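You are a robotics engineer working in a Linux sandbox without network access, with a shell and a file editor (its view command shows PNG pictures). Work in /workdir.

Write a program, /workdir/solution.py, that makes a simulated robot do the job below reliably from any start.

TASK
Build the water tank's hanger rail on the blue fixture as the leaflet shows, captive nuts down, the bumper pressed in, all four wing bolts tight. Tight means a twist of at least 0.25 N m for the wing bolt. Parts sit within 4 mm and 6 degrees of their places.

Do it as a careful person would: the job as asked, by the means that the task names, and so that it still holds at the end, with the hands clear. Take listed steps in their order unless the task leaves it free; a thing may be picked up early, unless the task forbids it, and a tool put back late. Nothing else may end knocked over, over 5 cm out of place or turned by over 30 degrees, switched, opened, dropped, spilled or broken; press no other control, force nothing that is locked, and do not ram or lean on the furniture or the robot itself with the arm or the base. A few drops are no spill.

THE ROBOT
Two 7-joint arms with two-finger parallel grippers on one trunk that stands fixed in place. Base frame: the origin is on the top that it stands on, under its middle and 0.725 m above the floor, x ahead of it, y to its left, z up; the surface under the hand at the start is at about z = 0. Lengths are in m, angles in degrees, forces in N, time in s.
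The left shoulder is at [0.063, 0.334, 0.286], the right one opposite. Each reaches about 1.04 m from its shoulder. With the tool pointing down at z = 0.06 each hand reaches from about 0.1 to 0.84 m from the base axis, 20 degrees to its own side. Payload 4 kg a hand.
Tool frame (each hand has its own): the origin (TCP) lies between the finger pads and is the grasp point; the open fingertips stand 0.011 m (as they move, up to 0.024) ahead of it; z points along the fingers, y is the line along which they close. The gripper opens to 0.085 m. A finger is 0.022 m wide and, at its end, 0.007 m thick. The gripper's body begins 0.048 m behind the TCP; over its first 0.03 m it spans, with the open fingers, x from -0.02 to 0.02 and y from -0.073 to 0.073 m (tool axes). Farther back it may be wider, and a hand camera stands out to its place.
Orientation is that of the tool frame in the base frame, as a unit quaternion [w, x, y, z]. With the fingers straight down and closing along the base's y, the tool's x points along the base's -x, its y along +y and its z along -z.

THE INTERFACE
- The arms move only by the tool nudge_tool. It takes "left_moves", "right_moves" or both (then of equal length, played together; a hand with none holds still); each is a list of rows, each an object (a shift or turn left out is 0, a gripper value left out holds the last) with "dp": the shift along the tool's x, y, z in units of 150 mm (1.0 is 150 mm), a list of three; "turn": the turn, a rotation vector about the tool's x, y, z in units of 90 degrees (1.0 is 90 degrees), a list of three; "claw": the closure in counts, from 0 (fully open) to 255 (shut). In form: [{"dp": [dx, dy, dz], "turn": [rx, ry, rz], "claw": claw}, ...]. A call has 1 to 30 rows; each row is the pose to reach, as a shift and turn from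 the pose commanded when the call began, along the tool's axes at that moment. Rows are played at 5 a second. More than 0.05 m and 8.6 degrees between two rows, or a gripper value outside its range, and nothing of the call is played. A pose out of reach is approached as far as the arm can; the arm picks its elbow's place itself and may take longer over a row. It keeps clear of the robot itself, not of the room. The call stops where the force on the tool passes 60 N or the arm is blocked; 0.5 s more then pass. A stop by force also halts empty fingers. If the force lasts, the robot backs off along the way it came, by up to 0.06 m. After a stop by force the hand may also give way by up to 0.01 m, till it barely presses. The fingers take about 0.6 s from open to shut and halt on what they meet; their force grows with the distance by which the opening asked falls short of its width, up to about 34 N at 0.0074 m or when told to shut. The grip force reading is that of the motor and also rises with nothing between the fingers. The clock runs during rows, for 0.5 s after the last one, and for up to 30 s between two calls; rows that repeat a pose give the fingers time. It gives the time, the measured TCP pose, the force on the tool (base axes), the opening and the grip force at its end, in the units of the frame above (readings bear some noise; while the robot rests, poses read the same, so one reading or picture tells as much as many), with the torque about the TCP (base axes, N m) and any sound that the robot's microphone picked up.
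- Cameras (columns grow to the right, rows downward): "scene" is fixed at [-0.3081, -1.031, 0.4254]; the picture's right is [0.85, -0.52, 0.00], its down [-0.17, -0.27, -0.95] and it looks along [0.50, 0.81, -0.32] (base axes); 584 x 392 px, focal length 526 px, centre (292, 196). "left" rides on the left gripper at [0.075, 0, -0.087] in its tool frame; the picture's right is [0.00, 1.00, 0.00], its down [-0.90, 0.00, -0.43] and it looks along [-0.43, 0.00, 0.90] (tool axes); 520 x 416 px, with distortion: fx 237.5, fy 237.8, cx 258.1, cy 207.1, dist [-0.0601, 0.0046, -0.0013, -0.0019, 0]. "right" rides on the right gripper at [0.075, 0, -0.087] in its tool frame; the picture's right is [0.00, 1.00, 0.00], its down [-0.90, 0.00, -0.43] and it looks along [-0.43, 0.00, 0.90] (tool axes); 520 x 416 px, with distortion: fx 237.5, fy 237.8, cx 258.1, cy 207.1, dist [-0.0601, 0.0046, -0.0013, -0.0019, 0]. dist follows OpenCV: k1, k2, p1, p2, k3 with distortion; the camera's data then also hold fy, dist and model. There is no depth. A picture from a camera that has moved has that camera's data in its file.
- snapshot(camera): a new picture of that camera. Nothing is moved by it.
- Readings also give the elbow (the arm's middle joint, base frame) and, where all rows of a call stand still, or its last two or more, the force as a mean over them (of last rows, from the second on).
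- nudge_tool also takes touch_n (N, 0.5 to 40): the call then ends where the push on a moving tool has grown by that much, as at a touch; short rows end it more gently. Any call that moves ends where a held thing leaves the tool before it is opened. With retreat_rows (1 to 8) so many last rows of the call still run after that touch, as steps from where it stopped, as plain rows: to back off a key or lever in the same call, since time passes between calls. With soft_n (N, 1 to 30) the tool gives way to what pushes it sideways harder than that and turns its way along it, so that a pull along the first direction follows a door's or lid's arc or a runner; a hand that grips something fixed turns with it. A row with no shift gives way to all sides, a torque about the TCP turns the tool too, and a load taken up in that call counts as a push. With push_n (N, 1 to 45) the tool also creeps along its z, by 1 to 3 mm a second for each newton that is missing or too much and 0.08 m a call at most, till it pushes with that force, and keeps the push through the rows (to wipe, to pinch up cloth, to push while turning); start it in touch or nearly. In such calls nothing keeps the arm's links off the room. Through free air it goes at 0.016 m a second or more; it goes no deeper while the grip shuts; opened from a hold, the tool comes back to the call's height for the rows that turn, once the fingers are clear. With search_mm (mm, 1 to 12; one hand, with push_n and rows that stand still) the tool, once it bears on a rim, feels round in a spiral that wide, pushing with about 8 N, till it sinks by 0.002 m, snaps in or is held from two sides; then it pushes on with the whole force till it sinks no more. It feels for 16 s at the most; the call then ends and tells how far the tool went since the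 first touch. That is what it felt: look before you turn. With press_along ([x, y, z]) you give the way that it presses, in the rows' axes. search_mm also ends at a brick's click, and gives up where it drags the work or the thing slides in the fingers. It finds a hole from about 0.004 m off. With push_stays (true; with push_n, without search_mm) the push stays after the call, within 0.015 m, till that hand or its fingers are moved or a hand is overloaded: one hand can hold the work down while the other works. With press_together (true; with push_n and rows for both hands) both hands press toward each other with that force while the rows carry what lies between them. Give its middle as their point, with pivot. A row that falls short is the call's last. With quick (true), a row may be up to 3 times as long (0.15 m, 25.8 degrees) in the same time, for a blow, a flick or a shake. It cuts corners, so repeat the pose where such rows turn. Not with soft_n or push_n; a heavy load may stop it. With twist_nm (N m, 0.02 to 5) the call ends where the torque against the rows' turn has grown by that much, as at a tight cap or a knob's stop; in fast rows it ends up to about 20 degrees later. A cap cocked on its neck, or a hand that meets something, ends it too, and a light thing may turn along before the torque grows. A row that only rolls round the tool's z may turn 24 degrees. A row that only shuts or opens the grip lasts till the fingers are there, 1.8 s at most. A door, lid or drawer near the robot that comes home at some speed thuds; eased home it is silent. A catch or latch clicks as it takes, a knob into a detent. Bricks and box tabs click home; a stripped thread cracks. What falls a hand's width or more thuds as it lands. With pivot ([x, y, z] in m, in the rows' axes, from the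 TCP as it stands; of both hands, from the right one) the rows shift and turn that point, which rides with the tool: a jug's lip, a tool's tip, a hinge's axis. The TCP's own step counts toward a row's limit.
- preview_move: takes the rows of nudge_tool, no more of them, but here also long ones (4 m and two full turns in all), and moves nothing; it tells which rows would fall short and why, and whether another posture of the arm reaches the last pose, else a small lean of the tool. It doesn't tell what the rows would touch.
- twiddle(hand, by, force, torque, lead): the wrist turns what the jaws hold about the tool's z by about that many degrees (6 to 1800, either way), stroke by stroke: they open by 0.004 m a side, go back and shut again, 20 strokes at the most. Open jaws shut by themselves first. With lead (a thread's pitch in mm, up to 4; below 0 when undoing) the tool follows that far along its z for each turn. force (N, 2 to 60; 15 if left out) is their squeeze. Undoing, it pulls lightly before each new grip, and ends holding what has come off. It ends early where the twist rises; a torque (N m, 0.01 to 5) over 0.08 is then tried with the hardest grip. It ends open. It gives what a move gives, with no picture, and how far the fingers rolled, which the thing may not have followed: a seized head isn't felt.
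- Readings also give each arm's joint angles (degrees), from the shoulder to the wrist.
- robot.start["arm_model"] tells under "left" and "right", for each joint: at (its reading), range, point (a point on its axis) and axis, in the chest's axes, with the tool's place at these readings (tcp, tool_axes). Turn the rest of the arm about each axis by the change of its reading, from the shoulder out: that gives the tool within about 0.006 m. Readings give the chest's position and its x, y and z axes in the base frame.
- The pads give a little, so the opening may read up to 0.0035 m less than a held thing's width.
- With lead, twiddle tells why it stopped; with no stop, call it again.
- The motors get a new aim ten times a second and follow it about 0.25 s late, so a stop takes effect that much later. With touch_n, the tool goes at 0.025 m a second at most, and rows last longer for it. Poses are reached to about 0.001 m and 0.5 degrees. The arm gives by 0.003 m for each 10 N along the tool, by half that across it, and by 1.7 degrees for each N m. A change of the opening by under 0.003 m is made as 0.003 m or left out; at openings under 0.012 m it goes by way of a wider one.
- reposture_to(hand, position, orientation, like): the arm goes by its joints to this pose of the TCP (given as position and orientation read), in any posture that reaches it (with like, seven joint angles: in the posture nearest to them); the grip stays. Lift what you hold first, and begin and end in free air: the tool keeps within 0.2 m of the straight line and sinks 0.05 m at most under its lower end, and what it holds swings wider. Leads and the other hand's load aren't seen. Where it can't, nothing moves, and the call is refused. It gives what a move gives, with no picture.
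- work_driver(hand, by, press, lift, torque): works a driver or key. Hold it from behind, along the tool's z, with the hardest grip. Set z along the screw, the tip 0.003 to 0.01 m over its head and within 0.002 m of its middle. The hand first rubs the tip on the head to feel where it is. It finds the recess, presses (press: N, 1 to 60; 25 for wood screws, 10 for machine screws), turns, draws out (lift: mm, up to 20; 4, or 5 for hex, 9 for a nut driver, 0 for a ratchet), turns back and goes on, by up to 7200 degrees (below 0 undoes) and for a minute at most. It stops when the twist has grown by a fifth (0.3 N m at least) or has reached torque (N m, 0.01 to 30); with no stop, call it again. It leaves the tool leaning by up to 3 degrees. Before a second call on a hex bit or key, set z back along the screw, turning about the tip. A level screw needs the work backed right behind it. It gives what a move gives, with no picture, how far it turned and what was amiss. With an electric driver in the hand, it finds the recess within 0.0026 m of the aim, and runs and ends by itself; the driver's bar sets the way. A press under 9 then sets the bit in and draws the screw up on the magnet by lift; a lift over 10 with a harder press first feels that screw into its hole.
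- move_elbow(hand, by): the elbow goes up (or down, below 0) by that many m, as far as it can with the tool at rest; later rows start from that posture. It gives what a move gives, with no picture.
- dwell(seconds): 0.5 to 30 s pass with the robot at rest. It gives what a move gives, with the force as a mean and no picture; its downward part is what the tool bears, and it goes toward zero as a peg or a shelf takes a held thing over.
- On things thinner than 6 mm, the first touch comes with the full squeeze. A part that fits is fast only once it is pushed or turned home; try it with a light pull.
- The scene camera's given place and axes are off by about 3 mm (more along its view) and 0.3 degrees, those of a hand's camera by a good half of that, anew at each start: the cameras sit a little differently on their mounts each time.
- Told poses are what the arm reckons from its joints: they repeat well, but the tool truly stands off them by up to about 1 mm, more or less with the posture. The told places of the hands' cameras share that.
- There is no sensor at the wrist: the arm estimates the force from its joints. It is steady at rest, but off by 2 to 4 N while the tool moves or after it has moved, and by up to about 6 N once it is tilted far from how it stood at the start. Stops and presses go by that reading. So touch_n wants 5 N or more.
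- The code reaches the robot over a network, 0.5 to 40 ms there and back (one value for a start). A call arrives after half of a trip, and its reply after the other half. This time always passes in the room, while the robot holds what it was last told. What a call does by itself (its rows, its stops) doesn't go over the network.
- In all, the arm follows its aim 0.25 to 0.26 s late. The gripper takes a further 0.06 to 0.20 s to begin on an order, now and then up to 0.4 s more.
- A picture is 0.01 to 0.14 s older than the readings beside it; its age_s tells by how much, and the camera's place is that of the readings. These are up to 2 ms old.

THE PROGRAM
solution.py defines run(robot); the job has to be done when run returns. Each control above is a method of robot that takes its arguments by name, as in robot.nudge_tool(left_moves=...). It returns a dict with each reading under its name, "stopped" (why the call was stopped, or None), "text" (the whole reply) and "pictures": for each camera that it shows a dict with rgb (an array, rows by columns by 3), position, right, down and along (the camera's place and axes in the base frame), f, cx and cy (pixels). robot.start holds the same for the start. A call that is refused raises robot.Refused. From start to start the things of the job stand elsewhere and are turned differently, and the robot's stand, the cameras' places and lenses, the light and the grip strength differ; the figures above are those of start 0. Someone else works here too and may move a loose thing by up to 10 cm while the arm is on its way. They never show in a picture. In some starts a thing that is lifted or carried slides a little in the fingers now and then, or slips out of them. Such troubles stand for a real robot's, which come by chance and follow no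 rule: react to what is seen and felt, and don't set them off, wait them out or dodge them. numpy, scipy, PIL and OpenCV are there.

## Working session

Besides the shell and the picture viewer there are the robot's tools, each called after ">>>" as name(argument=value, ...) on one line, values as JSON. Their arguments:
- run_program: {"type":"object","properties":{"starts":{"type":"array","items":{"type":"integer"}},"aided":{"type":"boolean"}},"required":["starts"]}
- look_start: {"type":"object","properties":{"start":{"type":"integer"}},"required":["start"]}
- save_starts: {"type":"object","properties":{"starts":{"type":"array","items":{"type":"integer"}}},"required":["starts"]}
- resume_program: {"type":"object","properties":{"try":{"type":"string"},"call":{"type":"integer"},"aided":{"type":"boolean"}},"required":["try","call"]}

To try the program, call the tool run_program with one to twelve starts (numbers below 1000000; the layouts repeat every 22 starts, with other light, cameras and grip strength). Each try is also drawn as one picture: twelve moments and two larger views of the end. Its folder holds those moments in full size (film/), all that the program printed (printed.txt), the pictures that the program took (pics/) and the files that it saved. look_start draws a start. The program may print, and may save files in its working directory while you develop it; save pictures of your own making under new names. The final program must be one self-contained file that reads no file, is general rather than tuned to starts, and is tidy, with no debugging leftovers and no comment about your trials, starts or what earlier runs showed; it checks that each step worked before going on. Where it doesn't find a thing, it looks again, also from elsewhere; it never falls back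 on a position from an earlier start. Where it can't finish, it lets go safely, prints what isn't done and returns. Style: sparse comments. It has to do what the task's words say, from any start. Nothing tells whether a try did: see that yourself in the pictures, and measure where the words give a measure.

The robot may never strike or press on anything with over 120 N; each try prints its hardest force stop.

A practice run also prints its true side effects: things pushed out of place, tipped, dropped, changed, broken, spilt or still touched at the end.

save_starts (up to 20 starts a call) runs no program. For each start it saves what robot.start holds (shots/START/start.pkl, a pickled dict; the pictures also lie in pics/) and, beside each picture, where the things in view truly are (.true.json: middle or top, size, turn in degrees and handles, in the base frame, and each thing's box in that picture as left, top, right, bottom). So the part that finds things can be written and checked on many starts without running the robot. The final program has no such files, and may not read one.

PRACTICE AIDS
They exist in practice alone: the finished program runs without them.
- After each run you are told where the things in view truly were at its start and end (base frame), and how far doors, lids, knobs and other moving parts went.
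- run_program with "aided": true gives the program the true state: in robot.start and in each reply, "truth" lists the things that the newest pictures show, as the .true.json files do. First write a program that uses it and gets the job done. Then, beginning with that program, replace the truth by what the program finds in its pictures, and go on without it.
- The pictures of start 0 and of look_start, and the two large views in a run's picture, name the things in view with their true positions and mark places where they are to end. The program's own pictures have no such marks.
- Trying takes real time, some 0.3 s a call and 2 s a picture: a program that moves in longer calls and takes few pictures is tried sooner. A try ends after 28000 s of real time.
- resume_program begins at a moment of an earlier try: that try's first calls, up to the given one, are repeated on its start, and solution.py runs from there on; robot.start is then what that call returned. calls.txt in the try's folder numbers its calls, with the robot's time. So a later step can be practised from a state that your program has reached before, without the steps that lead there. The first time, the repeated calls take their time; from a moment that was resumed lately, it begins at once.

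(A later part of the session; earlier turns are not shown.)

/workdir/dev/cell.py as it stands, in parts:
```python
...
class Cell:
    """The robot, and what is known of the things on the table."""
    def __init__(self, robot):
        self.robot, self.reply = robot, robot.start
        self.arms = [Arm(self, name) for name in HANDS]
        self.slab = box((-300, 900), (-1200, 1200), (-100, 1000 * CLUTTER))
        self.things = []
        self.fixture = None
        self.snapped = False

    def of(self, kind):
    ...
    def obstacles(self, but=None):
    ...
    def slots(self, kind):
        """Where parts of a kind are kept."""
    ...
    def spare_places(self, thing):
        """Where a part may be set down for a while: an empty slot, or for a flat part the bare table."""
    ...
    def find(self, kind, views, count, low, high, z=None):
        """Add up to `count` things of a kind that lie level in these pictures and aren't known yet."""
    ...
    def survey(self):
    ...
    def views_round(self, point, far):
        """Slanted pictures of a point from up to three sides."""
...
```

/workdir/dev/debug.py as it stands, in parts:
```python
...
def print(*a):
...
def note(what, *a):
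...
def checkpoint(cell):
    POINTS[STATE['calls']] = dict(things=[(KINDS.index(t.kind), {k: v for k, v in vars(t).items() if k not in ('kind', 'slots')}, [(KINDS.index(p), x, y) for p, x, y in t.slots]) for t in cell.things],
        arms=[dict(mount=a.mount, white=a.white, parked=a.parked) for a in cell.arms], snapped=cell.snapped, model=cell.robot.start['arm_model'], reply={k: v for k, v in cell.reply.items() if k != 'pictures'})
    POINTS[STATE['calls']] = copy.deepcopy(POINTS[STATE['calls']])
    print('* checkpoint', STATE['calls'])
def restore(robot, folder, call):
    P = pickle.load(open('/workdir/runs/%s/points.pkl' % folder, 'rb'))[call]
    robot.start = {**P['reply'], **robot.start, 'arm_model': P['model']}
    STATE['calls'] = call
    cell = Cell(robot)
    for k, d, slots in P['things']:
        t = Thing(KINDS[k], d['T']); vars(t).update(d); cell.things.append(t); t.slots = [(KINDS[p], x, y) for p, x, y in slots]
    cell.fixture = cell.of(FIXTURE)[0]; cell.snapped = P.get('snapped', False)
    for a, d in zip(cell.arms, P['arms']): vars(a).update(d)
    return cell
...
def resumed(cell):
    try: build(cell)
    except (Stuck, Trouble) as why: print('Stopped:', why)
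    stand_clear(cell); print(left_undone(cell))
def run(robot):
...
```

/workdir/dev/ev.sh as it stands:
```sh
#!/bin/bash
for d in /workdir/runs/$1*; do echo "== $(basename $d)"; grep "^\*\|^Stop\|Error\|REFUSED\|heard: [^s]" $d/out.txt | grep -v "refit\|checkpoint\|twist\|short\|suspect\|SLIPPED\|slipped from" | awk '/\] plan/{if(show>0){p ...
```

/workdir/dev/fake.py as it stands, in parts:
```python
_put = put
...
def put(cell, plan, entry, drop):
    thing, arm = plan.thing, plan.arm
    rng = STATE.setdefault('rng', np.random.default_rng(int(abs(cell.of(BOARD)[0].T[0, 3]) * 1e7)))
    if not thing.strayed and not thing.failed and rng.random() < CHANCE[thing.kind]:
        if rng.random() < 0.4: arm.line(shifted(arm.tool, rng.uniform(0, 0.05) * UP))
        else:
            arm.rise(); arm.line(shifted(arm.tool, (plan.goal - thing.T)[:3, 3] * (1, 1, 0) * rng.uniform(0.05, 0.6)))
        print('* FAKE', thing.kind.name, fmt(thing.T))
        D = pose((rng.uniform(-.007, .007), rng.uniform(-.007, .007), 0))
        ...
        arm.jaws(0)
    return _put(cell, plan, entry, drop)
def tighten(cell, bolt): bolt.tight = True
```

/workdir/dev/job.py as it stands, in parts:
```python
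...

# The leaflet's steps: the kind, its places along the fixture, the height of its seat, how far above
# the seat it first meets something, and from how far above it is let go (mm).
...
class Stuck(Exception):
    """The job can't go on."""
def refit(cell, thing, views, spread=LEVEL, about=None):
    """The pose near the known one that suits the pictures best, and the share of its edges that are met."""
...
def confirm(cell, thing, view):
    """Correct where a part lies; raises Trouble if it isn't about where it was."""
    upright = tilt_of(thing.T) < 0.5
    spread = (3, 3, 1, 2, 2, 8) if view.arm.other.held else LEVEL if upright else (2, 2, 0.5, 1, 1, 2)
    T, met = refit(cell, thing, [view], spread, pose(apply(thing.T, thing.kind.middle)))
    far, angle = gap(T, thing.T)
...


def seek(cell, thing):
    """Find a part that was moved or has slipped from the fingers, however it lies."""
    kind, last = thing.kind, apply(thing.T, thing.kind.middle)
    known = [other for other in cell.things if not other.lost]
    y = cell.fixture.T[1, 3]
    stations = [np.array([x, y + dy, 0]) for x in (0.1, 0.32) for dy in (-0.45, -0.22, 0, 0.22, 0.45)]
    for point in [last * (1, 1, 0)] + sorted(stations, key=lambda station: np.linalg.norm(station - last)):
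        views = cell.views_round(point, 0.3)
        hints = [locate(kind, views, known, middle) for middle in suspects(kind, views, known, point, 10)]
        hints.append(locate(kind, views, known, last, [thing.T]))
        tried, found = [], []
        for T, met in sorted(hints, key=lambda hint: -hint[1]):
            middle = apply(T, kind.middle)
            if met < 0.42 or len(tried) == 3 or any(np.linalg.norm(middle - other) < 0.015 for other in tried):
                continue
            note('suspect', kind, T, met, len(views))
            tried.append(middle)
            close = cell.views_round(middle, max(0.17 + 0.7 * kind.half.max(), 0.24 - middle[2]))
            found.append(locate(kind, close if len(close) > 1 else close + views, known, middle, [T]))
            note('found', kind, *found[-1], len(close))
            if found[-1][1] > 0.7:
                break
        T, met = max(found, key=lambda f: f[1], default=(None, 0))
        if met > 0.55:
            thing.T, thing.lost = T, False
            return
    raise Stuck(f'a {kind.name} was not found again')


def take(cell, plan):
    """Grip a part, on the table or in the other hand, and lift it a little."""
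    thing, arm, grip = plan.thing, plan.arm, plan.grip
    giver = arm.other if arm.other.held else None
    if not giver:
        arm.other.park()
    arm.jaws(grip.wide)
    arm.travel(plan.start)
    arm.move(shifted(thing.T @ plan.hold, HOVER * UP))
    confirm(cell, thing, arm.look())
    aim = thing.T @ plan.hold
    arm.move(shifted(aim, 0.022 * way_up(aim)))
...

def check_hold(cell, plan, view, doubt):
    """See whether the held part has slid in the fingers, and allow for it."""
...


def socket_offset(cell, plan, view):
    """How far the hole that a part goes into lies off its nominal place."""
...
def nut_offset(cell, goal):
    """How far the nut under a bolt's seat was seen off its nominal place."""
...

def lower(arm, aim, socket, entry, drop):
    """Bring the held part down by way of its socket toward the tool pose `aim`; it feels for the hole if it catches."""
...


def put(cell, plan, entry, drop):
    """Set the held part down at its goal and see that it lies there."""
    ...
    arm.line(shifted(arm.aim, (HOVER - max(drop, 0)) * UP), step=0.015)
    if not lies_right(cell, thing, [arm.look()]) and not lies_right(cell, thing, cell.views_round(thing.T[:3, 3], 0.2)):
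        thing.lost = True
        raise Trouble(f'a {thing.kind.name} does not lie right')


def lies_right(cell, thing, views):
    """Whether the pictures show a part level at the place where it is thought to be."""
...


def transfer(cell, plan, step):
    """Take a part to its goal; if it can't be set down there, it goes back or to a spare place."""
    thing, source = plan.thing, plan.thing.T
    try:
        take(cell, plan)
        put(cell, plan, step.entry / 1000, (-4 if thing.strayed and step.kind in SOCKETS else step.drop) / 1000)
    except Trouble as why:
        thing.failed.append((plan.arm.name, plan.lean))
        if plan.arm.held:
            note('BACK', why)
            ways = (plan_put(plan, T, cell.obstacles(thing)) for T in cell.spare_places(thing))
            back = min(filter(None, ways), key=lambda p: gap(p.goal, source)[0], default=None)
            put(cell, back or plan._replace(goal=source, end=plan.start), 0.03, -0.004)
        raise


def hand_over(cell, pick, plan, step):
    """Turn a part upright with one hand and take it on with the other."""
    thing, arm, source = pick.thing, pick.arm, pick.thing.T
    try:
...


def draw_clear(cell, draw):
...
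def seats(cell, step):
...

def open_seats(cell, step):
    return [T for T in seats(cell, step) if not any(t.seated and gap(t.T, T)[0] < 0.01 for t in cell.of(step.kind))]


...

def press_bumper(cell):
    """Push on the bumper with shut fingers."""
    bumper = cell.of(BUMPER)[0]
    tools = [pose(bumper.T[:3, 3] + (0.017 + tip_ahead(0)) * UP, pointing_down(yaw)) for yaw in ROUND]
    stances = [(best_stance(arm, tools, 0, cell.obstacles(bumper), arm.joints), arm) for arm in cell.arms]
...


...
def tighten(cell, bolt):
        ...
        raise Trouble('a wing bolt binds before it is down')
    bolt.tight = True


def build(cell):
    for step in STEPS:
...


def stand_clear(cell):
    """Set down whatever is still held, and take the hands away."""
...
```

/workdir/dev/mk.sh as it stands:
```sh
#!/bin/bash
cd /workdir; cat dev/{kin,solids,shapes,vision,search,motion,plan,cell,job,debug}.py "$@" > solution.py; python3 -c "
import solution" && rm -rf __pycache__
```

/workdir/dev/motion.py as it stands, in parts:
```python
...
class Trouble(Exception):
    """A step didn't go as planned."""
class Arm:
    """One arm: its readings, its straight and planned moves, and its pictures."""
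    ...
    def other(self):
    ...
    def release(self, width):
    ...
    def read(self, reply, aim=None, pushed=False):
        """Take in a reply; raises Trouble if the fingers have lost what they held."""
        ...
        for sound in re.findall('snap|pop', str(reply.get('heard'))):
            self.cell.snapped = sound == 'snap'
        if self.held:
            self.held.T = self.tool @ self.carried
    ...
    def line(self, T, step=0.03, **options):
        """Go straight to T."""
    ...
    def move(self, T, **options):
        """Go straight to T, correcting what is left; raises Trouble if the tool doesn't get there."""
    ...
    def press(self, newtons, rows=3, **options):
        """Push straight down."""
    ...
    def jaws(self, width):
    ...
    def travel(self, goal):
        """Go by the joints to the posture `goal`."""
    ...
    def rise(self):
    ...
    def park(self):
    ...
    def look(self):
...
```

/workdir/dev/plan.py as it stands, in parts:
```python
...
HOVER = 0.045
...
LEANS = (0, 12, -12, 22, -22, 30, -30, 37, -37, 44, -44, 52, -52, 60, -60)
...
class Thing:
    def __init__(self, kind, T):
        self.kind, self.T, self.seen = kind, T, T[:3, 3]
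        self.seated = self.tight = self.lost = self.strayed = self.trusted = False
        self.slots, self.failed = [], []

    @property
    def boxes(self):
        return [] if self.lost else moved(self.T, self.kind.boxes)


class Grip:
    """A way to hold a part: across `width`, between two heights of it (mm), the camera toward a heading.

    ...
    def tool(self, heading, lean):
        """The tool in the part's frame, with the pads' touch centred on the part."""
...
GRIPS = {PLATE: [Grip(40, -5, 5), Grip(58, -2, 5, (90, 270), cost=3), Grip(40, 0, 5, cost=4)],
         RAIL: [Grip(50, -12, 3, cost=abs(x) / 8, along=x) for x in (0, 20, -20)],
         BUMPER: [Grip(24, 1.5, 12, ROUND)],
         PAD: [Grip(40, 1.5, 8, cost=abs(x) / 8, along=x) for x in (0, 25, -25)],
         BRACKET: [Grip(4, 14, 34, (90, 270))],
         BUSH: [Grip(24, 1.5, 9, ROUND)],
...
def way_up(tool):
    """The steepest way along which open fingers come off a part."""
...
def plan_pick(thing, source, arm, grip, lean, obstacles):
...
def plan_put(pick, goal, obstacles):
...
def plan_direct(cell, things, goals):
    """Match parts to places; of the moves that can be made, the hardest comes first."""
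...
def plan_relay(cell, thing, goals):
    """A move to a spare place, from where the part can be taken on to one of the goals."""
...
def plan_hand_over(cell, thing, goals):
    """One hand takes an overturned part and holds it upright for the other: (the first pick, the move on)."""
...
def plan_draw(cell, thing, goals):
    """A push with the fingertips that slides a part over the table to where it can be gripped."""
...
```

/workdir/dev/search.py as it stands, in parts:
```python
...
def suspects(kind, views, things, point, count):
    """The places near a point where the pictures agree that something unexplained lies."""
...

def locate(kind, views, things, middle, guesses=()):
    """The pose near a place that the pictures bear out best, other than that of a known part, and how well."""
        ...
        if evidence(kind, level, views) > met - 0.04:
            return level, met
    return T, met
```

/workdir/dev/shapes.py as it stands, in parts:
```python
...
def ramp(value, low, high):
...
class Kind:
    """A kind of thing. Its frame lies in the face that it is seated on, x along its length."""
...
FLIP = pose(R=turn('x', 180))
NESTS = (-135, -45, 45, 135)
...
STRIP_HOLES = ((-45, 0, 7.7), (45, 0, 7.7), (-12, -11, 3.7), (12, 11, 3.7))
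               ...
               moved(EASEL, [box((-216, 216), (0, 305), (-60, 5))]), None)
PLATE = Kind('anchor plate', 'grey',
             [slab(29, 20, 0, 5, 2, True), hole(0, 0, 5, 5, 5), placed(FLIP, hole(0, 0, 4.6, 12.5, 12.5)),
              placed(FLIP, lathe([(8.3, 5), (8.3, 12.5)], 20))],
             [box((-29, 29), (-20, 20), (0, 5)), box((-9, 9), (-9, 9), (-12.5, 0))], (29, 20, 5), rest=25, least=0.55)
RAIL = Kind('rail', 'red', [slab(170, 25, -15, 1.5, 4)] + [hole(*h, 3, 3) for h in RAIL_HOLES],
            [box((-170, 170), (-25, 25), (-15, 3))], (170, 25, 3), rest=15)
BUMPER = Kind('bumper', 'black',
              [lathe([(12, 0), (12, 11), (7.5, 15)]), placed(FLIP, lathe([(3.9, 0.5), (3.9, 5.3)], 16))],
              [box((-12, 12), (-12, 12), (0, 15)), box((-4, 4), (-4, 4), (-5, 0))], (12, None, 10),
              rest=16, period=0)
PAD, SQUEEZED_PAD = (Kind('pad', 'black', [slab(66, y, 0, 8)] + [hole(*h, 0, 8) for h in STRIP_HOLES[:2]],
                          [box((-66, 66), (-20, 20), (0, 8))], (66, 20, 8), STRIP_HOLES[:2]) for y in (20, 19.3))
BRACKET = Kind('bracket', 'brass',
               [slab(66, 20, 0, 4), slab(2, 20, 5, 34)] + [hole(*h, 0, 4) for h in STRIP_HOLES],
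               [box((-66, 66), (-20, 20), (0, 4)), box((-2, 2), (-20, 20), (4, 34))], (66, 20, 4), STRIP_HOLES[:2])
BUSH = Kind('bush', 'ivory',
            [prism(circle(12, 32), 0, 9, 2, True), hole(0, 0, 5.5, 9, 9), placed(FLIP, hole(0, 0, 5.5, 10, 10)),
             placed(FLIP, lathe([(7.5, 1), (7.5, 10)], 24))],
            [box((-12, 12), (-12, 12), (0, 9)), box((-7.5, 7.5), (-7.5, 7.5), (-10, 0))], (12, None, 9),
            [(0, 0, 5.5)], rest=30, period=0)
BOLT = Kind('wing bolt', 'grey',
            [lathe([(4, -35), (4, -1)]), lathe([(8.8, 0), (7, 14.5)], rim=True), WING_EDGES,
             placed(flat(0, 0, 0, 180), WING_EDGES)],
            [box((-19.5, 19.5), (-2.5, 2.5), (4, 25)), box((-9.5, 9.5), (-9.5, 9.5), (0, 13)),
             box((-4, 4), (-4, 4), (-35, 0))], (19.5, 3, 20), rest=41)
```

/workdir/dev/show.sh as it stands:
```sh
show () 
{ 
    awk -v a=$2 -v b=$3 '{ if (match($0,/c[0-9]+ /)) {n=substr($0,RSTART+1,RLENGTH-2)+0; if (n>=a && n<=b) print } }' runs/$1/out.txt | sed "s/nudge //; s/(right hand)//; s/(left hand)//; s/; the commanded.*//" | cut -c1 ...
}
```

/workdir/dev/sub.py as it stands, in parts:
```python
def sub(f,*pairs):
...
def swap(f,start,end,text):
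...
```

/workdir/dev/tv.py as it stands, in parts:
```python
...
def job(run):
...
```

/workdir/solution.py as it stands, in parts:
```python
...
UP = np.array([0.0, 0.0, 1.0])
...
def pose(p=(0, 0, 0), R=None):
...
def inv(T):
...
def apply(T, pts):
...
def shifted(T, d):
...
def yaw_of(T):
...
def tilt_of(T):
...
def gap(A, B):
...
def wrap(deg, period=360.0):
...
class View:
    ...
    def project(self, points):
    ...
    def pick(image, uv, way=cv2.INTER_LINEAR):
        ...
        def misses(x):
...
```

```bash
cd /workdir; cp -r dev /tmp/dev_backup_1600; python3 - <<'E'
exec(open('/workdir/dev/sub.py').read())
sub('shapes.py',("Kind('anchor plate'","Kind('plate'"))
sub('plan.py',("self.seated = self.tight = self.lost = self.strayed = self.trusted = False\n        self.slots, self.failed = [], []",
 "self.seated = self.finished = self.lost = self.strayed = self.trusted = False\n        self.slots, self.failed, self.misses = [], [], []"))
sub('cell.py',("        self.snapped = False\n",""))
sub('motion.py',("            self.cell.snapped = sound == 'snap'\n","            for bumper in self.cell.of(BUMPER):\n                bumper.finished = sound == 'snap'\n"))
sub('search.py',("def locate(kind,", '''def right_way_up(T, views):
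    """A pad's faces differ only in where its small holes let the light through."""
    def light(T):
        holes = apply(T, np.array([(x, y, 4) for x, y, _ in STRIP_HOLES[2:]]) / 1000)
        return sum(view.pick(view.rgb.mean(2), view.project(holes)[:, None]).sum() for view in views)

    upper, lower = sorted([T, T @ pose((0, 0, 0.008)) @ FLIP], key=tilt_of)
    note('light', light(upper), light(lower))
    return lower if light(lower) > 1.2 * light(upper) else upper


def locate(kind,'''),
("""            return level, met
    return T, met""","""            T = level
    return right_way_up(T, views) if kind is PAD else T, met"""))
swap('job.py','# The leaflet','PITCH =','''# The leaflet's steps: the kind, its places along the fixture and the height of its seat; then how far above the
# seat it first meets something, is let go, and may still be let go if it catches (mm).
Step = collections.namedtuple('Step', 'kind places height entry drop leeway')
STEPS = [Step(PLATE, NESTS, 41, 28, 2, 4), Step(RAIL, (0,), 46, 23, 2, 4), Step(BUMPER, (0,), 49, 6, -4, 1.7),
         Step(PAD, (-90, 90), 49, 20, 2, 4), Step(BRACKET, (-90, 90), 57, 12, 2, 4),
         Step(BUSH, NESTS, 61, 11, 13, 15), Step(BOLT, NESTS, 78, 28, 4.5, 12)]
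SOCKETS = {BUMPER: RAIL, BRACKET: PAD, BUSH: BRACKET, BOLT: BUSH}
''')
swap('job.py','def seek(','def take(','''def seek(cell, thing):
    """Find a part that was moved or has slipped from the fingers, however it lies."""
    kind, last = thing.kind, thing.middle
    known = [other for other in cell.things if not other.lost]

    def worth(find):
        middle = apply(find[0], kind.middle)
        return (find[1] - 0.06 * ramp(np.linalg.norm((middle - last)[:2]), 0.01, 0.1)
                - 0.12 * sum(np.linalg.norm(middle - miss) < 0.012 for miss in thing.misses))

    y = cell.fixture.T[1, 3]
    stations = [np.array([x, y + dy, 0]) for x in (0.1, 0.32) for dy in (-0.45, -0.22, 0, 0.22, 0.45)]
    found = [(thing.T, 0.0)]
    for point in [last * (1, 1, 0)] + sorted(stations, key=lambda station: np.linalg.norm(station - last)):
        views = cell.views_round(point, 0.3)
        hints = [locate(kind, views, known, middle) for middle in suspects(kind, views, known, point, 10)]
        hints.append(locate(kind, views, known, last, [thing.T]))
        tried = []
        for T, met in sorted(hints, key=worth, reverse=True):
            middle = apply(T, kind.middle)
            if met < 0.42 or len(tried) == 3 or any(np.linalg.norm(middle - other) < 0.015 for other in tried):
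                continue
            note('suspect', kind, T, met, len(views))
            tried.append(middle)
            close = cell.views_round(middle, max(0.17 + 0.7 * kind.half.max(), 0.24 - middle[2]))
            found.append(locate(kind, close if len(close) > 1 else close + views, known, middle, [T]))
            note('found', kind, *found[-1], len(close))
            if worth(found[-1]) > 0.68:
                break
        if max(map(worth, found)) > 0.52:
            break
    T, met = max(found, key=worth)
    if met < 0.5:
        raise Stuck(f'a {kind.name} was not found again')
    thing.T, thing.seen, thing.lost, thing.strayed = T, T[:3, 3], False, True


def reach_for(cell, plan, seen):
    """Bring the open hand over a part, look at the thing `seen` there once more, and return the pose to grip in."""
    arm = plan.arm
    if not arm.other.held:
        arm.other.park()
    arm.jaws(plan.grip.wide)
    arm.travel(plan.start)
    arm.move(shifted(plan.thing.T @ plan.hold, HOVER * UP))
    was = seen.T
    confirm(cell, seen, arm.look())
    return seen.T @ inv(was) @ (was if seen is plan.thing else plan.thing.T) @ plan.hold


''')
sub('plan.py',("""    @property
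    def boxes(self):
        return [] if""","""    @property
    def middle(self):
        return apply(self.T, self.kind.middle)

    @property
    def boxes(self):
        return [] if"""))
s=open('/workdir/dev/job.py').read()
s=s.replace('apply(thing.T, thing.kind.middle)','thing.middle')
open('/workdir/dev/job.py','w').write(s)
swap('job.py','def reach_for(','def check_hold(','''def hover(plan):
    """Bring the open hand over a part and take a picture."""
    arm = plan.arm
    if not arm.other.held:
        arm.other.park()
    arm.jaws(plan.grip.wide)
    arm.travel(plan.start)
    arm.move(shifted(plan.thing.T @ plan.hold, HOVER * UP))
    return arm.look()


def pinch(plan, aim):
    """Come down to the tool pose `aim` and shut the fingers; they leave again unless they meet what they should."""
    arm, grip = plan.arm, plan.grip
    arm.move(shifted(aim, 0.022 * way_up(aim)))
    try:
        arm.move(aim, step=0.004, touch_n=10)
        if not -0.004 < arm.jaws(0) - grip.width < 0.0025 or arm.width < 0.002:
            raise Trouble(f'the fingers missed a {plan.thing.kind.name}')
    except Trouble:
        arm.jaws(grip.wide)
        arm.line(shifted(arm.tool, HOVER * way_up(aim)), step=0.015)
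        raise


def take(cell, plan):
    """Grip a part, on the table or in the other hand, and lift it a little."""
    thing, arm = plan.thing, plan.arm
    giver = arm.other if arm.other.held else None
    confirm(cell, thing, hover(plan))
    try:
        pinch(plan, thing.T @ plan.hold)
    except Trouble:
        thing.lost = not giver
        thing.misses.append(thing.middle)
        raise
    carried = inv(plan.hold)
    carried[[0, 2], 3] = (inv(arm.tool) @ thing.T)[[0, 2], 3]
    if giver:
        giver.release(giver.span + 0.012)
    arm.held, arm.carried, arm.span, thing.misses = thing, carried, plan.grip.width, []
    arm.move(shifted(arm.aim, HOVER * UP), step=0.015)
    if giver:
        giver.line(giver.tool @ pose((0, 0, -0.06)))
        giver.park()


''')
swap('job.py','def lower(','def lies_right(','''def lower(arm, aim, socket, step):
    """Bring the held part down by way of its socket toward the tool pose `aim`; it feels for the hole if it catches."""
    entry, drop, leeway = np.array(step[3:]) / 1000
    arm.move(shifted(aim, socket + (drop if drop > entry else entry + 0.004) * UP), step=0.005, touch_n=10)
    if drop < entry:
        arm.line(shifted(aim, drop * UP), step=0.002, touch_n=8)
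    note('short', arm.tool[2, 3] - aim[2, 3])
    if arm.tool[2, 3] - aim[2, 3] < leeway:
        return True
    arm.press(10, search_mm=4)
    note('searched', arm.tool[2, 3] - aim[2, 3])
    return arm.tool[2, 3] - aim[2, 3] < max(leeway, np.clip(entry - 0.003, 0.004, 0.009))


def put(cell, plan, step):
    """Set the held part down at its goal and see that it lies there."""
    thing, arm, kind = plan.thing, plan.arm, plan.thing.kind
    arm.travel(plan.end)
    for attempt in range(3):
        arm.move(shifted(plan.goal @ inv(arm.carried), max(HOVER, step.entry / 1000 + 0.02) * UP))
        view = arm.look()
        check_hold(cell, plan, view, attempt > 0)
        seen = socket_offset(cell, plan, view)
        first, last = (0 * seen if kind is BRACKET else seen), (nut_offset(cell, plan.goal) if kind is BOLT else seen)
        if lower(arm, shifted(plan.goal, last) @ inv(arm.carried), first - last, step):
            break
    else:
        raise Trouble(f'a {kind.name} does not go into its place')
    if kind is BUMPER and plan.goal[2, 3] > 0.045:
        arm.press(45, 8)
    arm.release(plan.grip.loose)
    thing.T = plan.goal
    arm.line(shifted(arm.aim, (HOVER - max(step.drop, 0) / 1000) * UP), step=0.015)
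    if kind is BUSH or not lies_right(cell, thing, [arm.look()]):
        if not lies_right(cell, thing, cell.views_round(thing.T[:3, 3], 0.2)):
            thing.lost = True
            raise Trouble(f'a {kind.name} does not lie right')


''')
sub('job.py',("""    if kind is BUSH or not lies_right(cell, thing, [arm.look()]):
        if not lies_right(cell, thing, cell.views_round(thing.T[:3, 3], 0.2)):
            thing.lost = True
            raise Trouble(f'a {kind.name} does not lie right')
""","""    if not lies_right(cell, thing, [arm.look()]) and not lies_right(cell, thing, cell.views_round(thing.T[:3, 3], 0.2)):
        thing.lost = True
        raise Trouble(f'a {kind.name} does not lie right')
"""))
swap('job.py','def transfer(','def hand_over(','''def transfer(cell, plan, step):
    """Take a part to its goal; if it can't be set down there, it goes back or to a spare place."""
    thing, source = plan.thing, plan.thing.T
    guided = step._replace(drop=-4, leeway=1.7)
    try:
        take(cell, plan)
        put(cell, plan, guided if aside(source, plan.goal) < 0.01 or plan.goal[2, 3] < step.height / 1000 - 0.004 else step)
    except Trouble as why:
        thing.failed.append((plan.arm.name, plan.lean))
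        if plan.arm.held:
            note('BACK', why)
            ways = (plan_put(plan, T, cell.obstacles(thing)) for T in cell.spare_places(thing))
            back = min(filter(None, ways), key=lambda p: gap(p.goal, source)[0], default=None)
            put(cell, back or plan._replace(goal=source, end=plan.start), guided._replace(entry=30))
            thing.lost = thing.strayed
        raise


''')
swap('job.py','def open_seats(','def press_bumper(','''def aside(A, B):
    return np.linalg.norm((A - B)[:2, 3])


def open_seats(cell, step):
    return [T for T in seats(cell, step) if not any(t.seated and aside(t.T, T) < 0.01 for t in cell.of(step.kind))]


def in_seat(kind, T, places):
    """Whether a part at T sits in one of these seats."""
    askew = [abs(wrap(yaw_of(T) - yaw_of(S), 180)) if kind.period and kind is not BOLT else 0 for S in places]
    deepest = 0.012 if kind is BOLT else 0.0032
    return any(aside(T, S) < 0.0035 and -deepest < T[2, 3] - S[2, 3] < 0.0032 and max(off, tilt_of(T)) < 5
               for S, off in zip(places, askew))


def move_some(cell, step, things, goals):
    """Move one of these parts to one of the goals or on its way there; tells whether there was a way."""
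    plan = plan_direct(cell, things, goals)
    for thing in things:
        plan = plan or plan_relay(cell, thing, goals)
    if plan:
        note('plan', plan.thing, plan)
        transfer(cell, plan, step)
    for thing in things:
        both = not plan and tilt_of(thing.T) > 35 and plan_hand_over(cell, thing, goals)
        if both:
            note('plan', thing, both[0]), note('relay', thing, both[1])
            hand_over(cell, *both, step)
            plan = both[1]
    if plan:
        plan.thing.seated = in_seat(step.kind, plan.goal, goals)
    return bool(plan)


def move_one(cell, step):
    """Make one move toward filling a step's seats; parts that have strayed come first."""
    goals = open_seats(cell, step)
    loose = [thing for thing in cell.of(step.kind) if not thing.seated]
    for thing in loose:
        if thing.lost:
            seek(cell, thing)
            thing.seated = in_seat(step.kind, thing.T, goals)
            return
    choices = [([thing], [T]) for thing in loose for T in goals if aside(thing.T, T) < 0.01]
    choices += [([thing], goals) for thing in loose if thing.strayed] + [(loose, goals)]
    if any(move_some(cell, step, *choice) for choice in choices):
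        return
    for thing in loose:
        draw = not cell.slots(step.kind) and plan_draw(cell, thing, goals)
        if draw:
            note('draw', thing.kind.name, thing.T, draw.arm.name, draw.tool, np.round(draw.shift, 3))
            return draw_clear(cell, draw)
    doubted = [thing for thing in loose if len(thing.misses) < 2]
    if not doubted:
        raise Stuck(f'there is no way to handle a {step.kind.name}')
    doubted[0].lost = True
    doubted[0].misses.append(doubted[0].middle)


def inspect(cell, things):
    """Look over seated parts again from several sides; one that isn't seen in its seat is taken for lost."""
    views = cell.views_round(np.mean([thing.T[:3, 3] for thing in things], 0), 0.24)
    for thing in things:
        if not lies_right(cell, thing, views) and not lies_right(cell, thing, cell.views_round(thing.T[:3, 3], 0.18)):
            thing.seated, thing.finished, thing.lost = False, False, True


def place(cell, step):
    move_one(cell, step)
    if len(step.places) > 1 and not open_seats(cell, step):
        inspect(cell, cell.of(step.kind))


def square_up(cell, bracket):
    """Pinch a bracket together with its pad across their width, which brings their holes in line."""
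    pad = min(cell.of(PAD), key=lambda pad: aside(pad.T, bracket.T))
    for lean in LEANS:
        plans = [plan_pick(pad, pad.T, arm, grip, lean, cell.obstacles(pad)) for grip in GRIPS[PAD] for arm in cell.arms]
        if any(plans):
            plan = min(filter(None, plans), key=lambda plan: plan.cost)
            note('square', plan.arm.name, lean, plan.grip.along)
            T, _ = refit(cell, bracket, [hover(plan)], (1.5, 1.5, 0, 0, 0, 1))
            pinch(plan, shifted(pad.T, 0.5 * (T - bracket.T)[:3, 3]) @ plan.hold)
            plan.arm.jaws(plan.grip.wide)
            plan.arm.line(shifted(plan.arm.aim, HOVER * UP), step=0.015)
            break
    bracket.finished = True


''')
sub('job.py',('''def press_bumper(cell):
    """Push on the bumper with shut fingers."""
    bumper = cell.of(BUMPER)[0]
''','''def press_bumper(cell, bumper):
    """Push on the bumper with shut fingers; it is heard to snap in."""
    inspect(cell, [bumper])
    if bumper.lost:
        return
'''),
("    bolt.tight = True\n","    bolt.finished = True\n"))
swap('job.py','def build(',None,'''FINISHES = {BUMPER: press_bumper, BRACKET: square_up, BOLT: tighten}


def next_task(cell):
    """The first thing that is left to do in the leaflet's order: an action, its subject and the tries it gets."""
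    for step in STEPS:
        if open_seats(cell, step):
            return place, step, 3 * len(step.places) + 12
        for thing in sorted(cell.of(step.kind), key=lambda thing: aside(thing.T, cell.fixture.T)):
            if step.kind in FINISHES and not thing.finished:
                return FINISHES[step.kind], thing, 5
    return None


def let_go(arm):
    """Set down whatever the hand holds, right where it is, and lift the open hand."""
    if arm.held:
        arm.line(shifted(arm.tool, -arm.tool[2, 3] * UP), step=0.005, touch_n=8)
        arm.held.lost = True
    arm.release(max(arm.width + 0.012, 0.02))
    arm.rise()


def build(cell):
    tries = collections.Counter()
    for task in iter(lambda: next_task(cell), None):
        action, subject, allowed = task
        tries[task] += 1
        if tries[task] > allowed:
            raise Stuck(f'too many tries with a {subject.kind.name}')
        checkpoint(cell)
        try:
            action(cell, subject)
        except (Trouble, cell.robot.Refused) as why:
            note('TROUBLE', why)
            for arm in cell.arms:
                if arm.held:
                    with contextlib.suppress(Trouble):
                        let_go(arm)


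def left_undone(cell):
    def count(step, done):
        return len(step.places) - sum(getattr(thing, done) for thing in cell.of(step.kind))

    left = [(count(step, 'seated'), f'{step.kind.name} not in place') for step in STEPS]
    left += [(count(STEPS[2], 'finished'), 'bumper not pressed in'), (count(STEPS[-1], 'finished'), 'wing bolt not tight')]
    return [f'{number} x {what}' for number, what in left if number]


def run(robot):
    cell = Cell(robot)
    try:
        cell.survey()
        build(cell)
    except Exception as why:
        note('EXC', traceback.format_exc())
        print('Stopped:', why)
    for action, arm in itertools.product((let_go, Arm.park), cell.arms):
        with contextlib.suppress(Trouble, robot.Refused):
            action(arm)
    undone = left_undone(cell)
    print('Not done: ' + '; '.join(undone) if undone else 'The hanger rail is built and its bolts are tight.')
''')
sub('debug.py',(" snapped=cell.snapped,",""),("; cell.snapped = P.get('snapped', False)","\n    if P.get('snapped'): cell.of(BUMPER)[0].finished = True"),
("    stand_clear(cell); print(left_undone(cell))","    for action, arm in itertools.product((let_go, Arm.park), cell.arms): action(arm)\n    print(left_undone(cell))"))
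sub('fake.py',("def put(cell, plan, entry, drop):","def put(cell, plan, step):"),("_put(cell, plan, entry, drop)","_put(cell, plan, step)"),("def tighten(cell, bolt): bolt.tight = True","FINISHES[BOLT] = lambda cell, bolt: setattr(bolt, 'finished', True)"))
E
grep -n "tight\b\|snapped" dev/{motion,plan,cell,job}.py; dev/mk.sh; python3 -m pyflakes solution.py 2>&1 | head; cat dev/tv.py | head -40
```

```text
dev/job.py:449:        raise Trouble('a wing bolt turns without getting tight')
dev/job.py:520:    left += [(count(STEPS[2], 'finished'), 'bumper not pressed in'), (count(STEPS[-1], 'finished'), 'wing bolt not tight')]
dev/job.py:536:    print('Not done: ' + '; '.join(undone) if undone else 'The hanger rail is built and its bolts are tight.')
python3.13: No module named pyflakes
"""offline harness for the vision code"""
import pickle, json, sys, time
src="".join(open(f"/workdir/dev/{n}.py").read() for n in ("kin","solids","shapes","vision","search","plan"))
exec(src)
class FakeArm:
    def __init__(s,name): s.name=name; s.white=None; s.mount=np.eye(4); s.load=[]
def load(run):
    L=pickle.load(open(f'/workdir/runs/{run}/log.pkl','rb'))
    arms={h:FakeArm(h) for h in HANDS}; out=[]
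    for l in L:
        if isinstance(l,tuple):
            p=l[2]; cam=l[1]
            if cam=='scene': out.append(None); continue
            a=arms[cam]
            if len(l)>4: a.tool,_,a.width=l[4][cam]
            else:
                u,_,vt=np.linalg.svd(np.array([p[k] for k in ('right','down','along')],float).T)
                a.tool=pose(p['position'],u@vt)@inv(CAMERA); a.width=0.085
        else:
            a=arms[l['cam']]; a.tool=l['tool']; a.width=l['width']; p=l['picture']
        out.append(View(p,a))
    return out
def truth(s):
    th={}
    for c in ['scene','right','left']:
        for t in json.load(open(f'/workdir/shots/{s}/pics/000_{c}.true.json'))['things']: th[(t['name'],tuple(t['centre']))]=t
    return list(th.values())
def draw(view,items,fx=2,crop=None,gain=170,label='',mask=True):
    a=np.clip(view.rgb[:,:,::-1]*gain,0,255)
    if mask: a=a+(1-view.clear[...,None])*np.array([40,0,0])
    a=np.ascontiguousarray(cv2.resize(np.clip(a,0,255).astype(np.uint8),None,fx=fx,fy=fx,interpolation=cv2.INTER_CUBIC))
    for kind,T in items:
        _,uv,out=view.outline(kind,inv(view.camera)@T)
        for u in (uv+0.5)*fx-0.5: cv2.circle(a,(int(round(u[0]*16)),int(round(u[1]*16))),12,(0,255,0),-1,cv2.LINE_AA,4)
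    if crop is not None:
        c,w,h=crop
        a=cv2.getRectSubPix(a,(int(w*fx),int(h*fx)),(float(c[0]*fx),float(c[1]*fx)))
    cv2.putText(a,label,(5,15),0,0.5,(0,255,255),1)
    return a
def tile(ims,cols,out='/tmp/a.png'):
```

```bash
cd /workdir; sed -n 40,70p dev/tv.py; grep -H "found pad" runs/03*/out.txt runs/02*/out.txt | cut -c1-170
```

```text
def tile(ims,cols,out='/tmp/a.png'):
    ims=list(ims)
    while len(ims)%cols: ims.append(ims[0]*0)
    cv2.imwrite(out,np.vstack([np.hstack(ims[i:i+cols]) for i in range(0,len(ims),cols)]))
def fmt(T): return '(%.1f %.1f %.1f | %.1f t%.1f)'%(*(T[:3,3]*1000),wrap(yaw_of(T)+90,180)-90,tilt_of(T))
def calibrated(run):
    V=load(run)
    c=[(spot(FIXTURE,v,0,(0.18,-0.22),(0.24,0.25),1),v) for v in V[:2]]
    (sc,T),v=max(((a[0],v) for a,v in c if a),key=lambda a:a[0][0])
    T,met,n=fit(FIXTURE,T,[v],(5,5,0,0,0,5))
    calibrate(V[6:10],T); W,_=calibrate(V[10:14],T)
    return V,W
def nearest(th,name,T):
    c=[t for t in th if name in t['name']]
    if not c: return '?'
    t=min(c,key=lambda t:np.hypot(*(np.array(t['centre'][:2])-T[:2,3])))
    d=(T[:2,3]-t['centre'][:2])*1000
    return '[%.1f %.1f %.1f]'%(*d,wrap(yaw_of(T)-t['yaw'],180)) if np.hypot(*d)<15 else '[-]'
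KINDS = {k.name:k for k in [FIXTURE, RACK, BOARD, BLOCK, LEAFLET, PLATE, RAIL, BUMPER, PAD, BRACKET, BUSH, BOLT]}
def job(run):
    L=pickle.load(open(f'/workdir/runs/{run}/log.pkl','rb')); last={l['cam']:l for l in L}; out=[]
    arms={h:FakeArm(h) for h in HANDS}
    for l in L:
        a=arms[l['cam']]; a.tool=l['tool']; a.width=l['width']; a.white=last[l['cam']]['white']; a.mount=last[l['cam']]['mount']; a.load=l['load']
        v=View(l['picture'],a); v.fits=[(KINDS[n],T) for n,T in l['fits']]; v.log=l; out.append(v)
    return out
runs/034_start101/out.txt:* [c216 p41] found pad (376.7 -62.7 7.6|80.3 t180.0) met 0.99 views 3 
runs/034_start101/out.txt:* [c250 p48] found pad (376.4 -62.8 7.6|80.5 t180.0) met 0.99 views 3 
runs/034_start101/out.txt:* [c291 p55] found pad (376.5 -62.3 -0.3|80.5 t0.0) met 0.95 views 3 
runs/034_start101/out.txt:* [c347 p65] found pad (292.1 -123.8 7.6|100.7 t180.0) met 0.99 views 3 
runs/034_start101/out.txt:* [c384 p72] found pad (293.1 -124.7 -0.5|100.8 t0.0) met 0.98 views 3 
runs/034_start102/out.txt:* [c242 p44] found pad (418.0 511.3 0.6|102.7 t0.0) met 0.99 views 3 
runs/034_start104/out.txt:* [c225 p42] found pad (410.5 493.3 0.3|85.3 t0.0) met 0.99 views 3 
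runs/036_start101/out.txt:* [c242 p48] found pad (393.8 92.4 1.2|72.7 t0.0) met 0.99 views 3 truth-est[1.2 -0.4 -1.2 y0 t0]
```

```bash
cd /workdir; sed -i "s/^def job(run):/KINDS['anchor plate']=PLATE\ndef note(*a): print(*a)\ndef job(run):/" dev/tv.py; cat > /tmp/t.py <<'E'
exec(open('/workdir/dev/tv.py').read())
for run,ps in (('034_start101',(41,48,55,65,72)),('034_start102',(44,)),('034_start104',(42,)),('036_start101',(48,))):
    V=job(run)
    for p in ps:
        T=[T for k,T in V[p].fits if k is PAD][-1]
        print(run,p,end=' '); print(round(tilt_of(right_way_up(T,V[p-2:p+1]))))
E
python3 /tmp/t.py
```

```text
034_start101 41 light 2.8977525 1.4388081
0
034_start101 48 light 3.2996073 1.5032145
0
034_start101 55 light 3.0999756 1.4379891
0
034_start101 65 light 3.3292913 1.531594
0
034_start101 72 light 3.224491 1.5155765
0
034_start102 44 light 1.8876576 1.1439228
0
034_start104 42 light 1.6844776 1.0603508
0
036_start101 48 light 2.1989796 1.134584
0
```

```bash
cd /workdir; echo 'RESUME=("036_start101", 337)' > dev/x1.py; dev/mk.sh dev/x1.py
```

```text
(no output)
```

>>> resume_program(try="036_start101", call=337, aided=true)

```text
start 101: the program ran to its end; ended at 1943 s after 539 calls; force stops 0; side effects: none; picture: runs/039_start101/film.png
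truly, at the start (base frame, m): welded anchor plate middle [0.147, 0.175, 0.021], turned -96.0 degrees; welded anchor plate middle [0.138, 0.086, 0.021], turned -96.0 degrees; welded anchor plate middle [0.227, 0.167, 0.021], turned -96.0 degrees; welded anchor plate middle [0.218, 0.077, 0.021], turned -96.0 degrees; channel rail middle [0.344, -0.199, 0.009], turned -89.0 degrees; rubber pad middle [0.304, 0.145, 0.004], turned -90.0 degrees; strap bracket middle [0.25, -0.505, 0.017], turned -103.0 degrees; rubber pad middle [0.394, 0.094, 0.004], turned -107.0 degrees; strap bracket middle [0.368, -0.453, 0.017], turned -88.0 degrees; flanged bush middle [0.039, -0.46, 0.03], turned -66.0 degrees; flanged bush middle [0.061, -0.51, 0.03], turned -66.0 degrees; flanged bush middle [0.083, -0.559, 0.03], turned -66.0 degrees; flanged bush middle [0.105, -0.608, 0.03], turned -66.0 degrees; wing bolt middle [0.095, -0.435, 0.036], turned -66.0 degrees; wing bolt middle [0.117, -0.484, 0.036], turned -66.0 degrees; wing bolt middle [0.14, -0.534, 0.036], turned -66.0 degrees
truly, at the end (base frame, m): channel rail middle [0.21, -0.186, 0.04], turned -90.0 degrees; rubber pad middle [0.21, -0.276, 0.053], turned -90.0 degrees; strap bracket middle [0.209, -0.276, 0.074], turned -90.0 degrees; rubber pad middle [0.21, -0.095, 0.053], turned -90.0 degrees; strap bracket middle [0.209, -0.095, 0.074], turned -89.0 degrees; flanged bush middle [0.21, -0.32, 0.06], turned -15.0 degrees; flanged bush middle [0.21, -0.23, 0.06], turned -14.0 degrees; flanged bush middle [0.211, -0.14, 0.06], turned 15.0 degrees; flanged bush middle [0.21, -0.05, 0.06], turned 16.0 degrees; wing bolt middle [0.21, -0.32, 0.073], turned -47.0 degrees; wing bolt middle [0.211, -0.23, 0.064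], turned -67.0 degrees; wing bolt middle [0.211, -0.14, 0.064], turned -53.0 degrees; wing bolt middle [0.21, -0.051, 0.064], turned -106.0 degrees; rubber bumper middle [0.21, -0.185, 0.054], turned 55.0 degrees; parts board middle [0.1, -0.522, 0.015], turned -66.0 degrees; carton of tank straps middle [0.565, 0.225, 0.05], turned -92.0 degrees
Stopped: a wing bolt is out of reach
```

```bash
cd /workdir; dev/ev.sh 039; grep "short\|searched\|twist \|wings" runs/039*/out.txt | cut -c1-150
```

```text
== 039_start101
[c337 p-1] square left 0 0.0250
[c347 p0] square right 0 0.0250
[c359 p1] plan bush right lean -30 grip 24 from (37.9 -460.9 30.0|114.4 t0.0) to (210.2 -319.3 61.0|-179.9 t0.0)
[c423 p13] TROUBLE a bush does not lie right
[c443 p19] found bush (211.3 -140.3 63.9|-152.2 t19.2) met 0.85 views 3 [-0.3 -0.9 0.6 y-41 t19]
[c443 p19] plan bush left lean 0 grip 24 from (211.3 -140.3 63.9|-152.2 t19.2) to (210.0 -139.3 61.0|-119.9 t0.0)
[c492 p28] TROUBLE a bush does not lie right
[c512 p34] found bush (211.3 -50.3 64.0|0.7 t20.4) met 0.88 views 3 [-0.2 -0.9 0.4 y-15 t20]
[c512 p34] plan bush left lean 0 grip 24 from (211.3 -50.3 64.0|0.7 t20.4) to (209.8 -49.3 61.0|45.1 t0.0)
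[c629 p56] wings (209.8 -139.8 79.4|164.9 t0.4) 0.6760
[c711 p57] wings (210.2 -228.9 78.8|165.9 t0.7) 0.7656
[c793 p58] wings (209.2 -51.5 81.7|120.6 t0.1) 0.6661
Stopped: a wing bolt is out of reach
* [c374 p3] short 0.0129
* [c391 p6] short 0.0132
* [c409 p9] short 0.0125
* [c459 p21] short -0.0015
* [c478 p24] short 0.0130
* [c528 p36] short -0.0013
* [c558 p42] short 0.0045
* [c575 p45] short 0.0046
* [c592 p48] short 0.0045
* [c610 p51] short 0.0045
* [c629 p56] wings (209.8 -139.8 79.4|164.9 t0.4) 0.6760
* [c704 p56] twist 0.5200 (210.2 -140.6 109.3|-56.5 t179.7) (210.6 -140.1 68.8|-53.5 t0.0)
* [c711 p57] wings (210.2 -228.9 78.8|165.9 t0.7) 0.7656
* [c786 p57] twist 0.7700 (210.1 -229.9 109.3|-68.8 t179.6) (210.8 -229.2 68.8|-65.7 t0.0)
* [c793 p58] wings (209.2 -51.5 81.7|120.6 t0.1) 0.6661
* [c870 p58] twist 0.7500 (209.1 -50.8 109.5|-108.7 t179.7) (210.1 -50.9 68.4|-105.3 t0.0)
```

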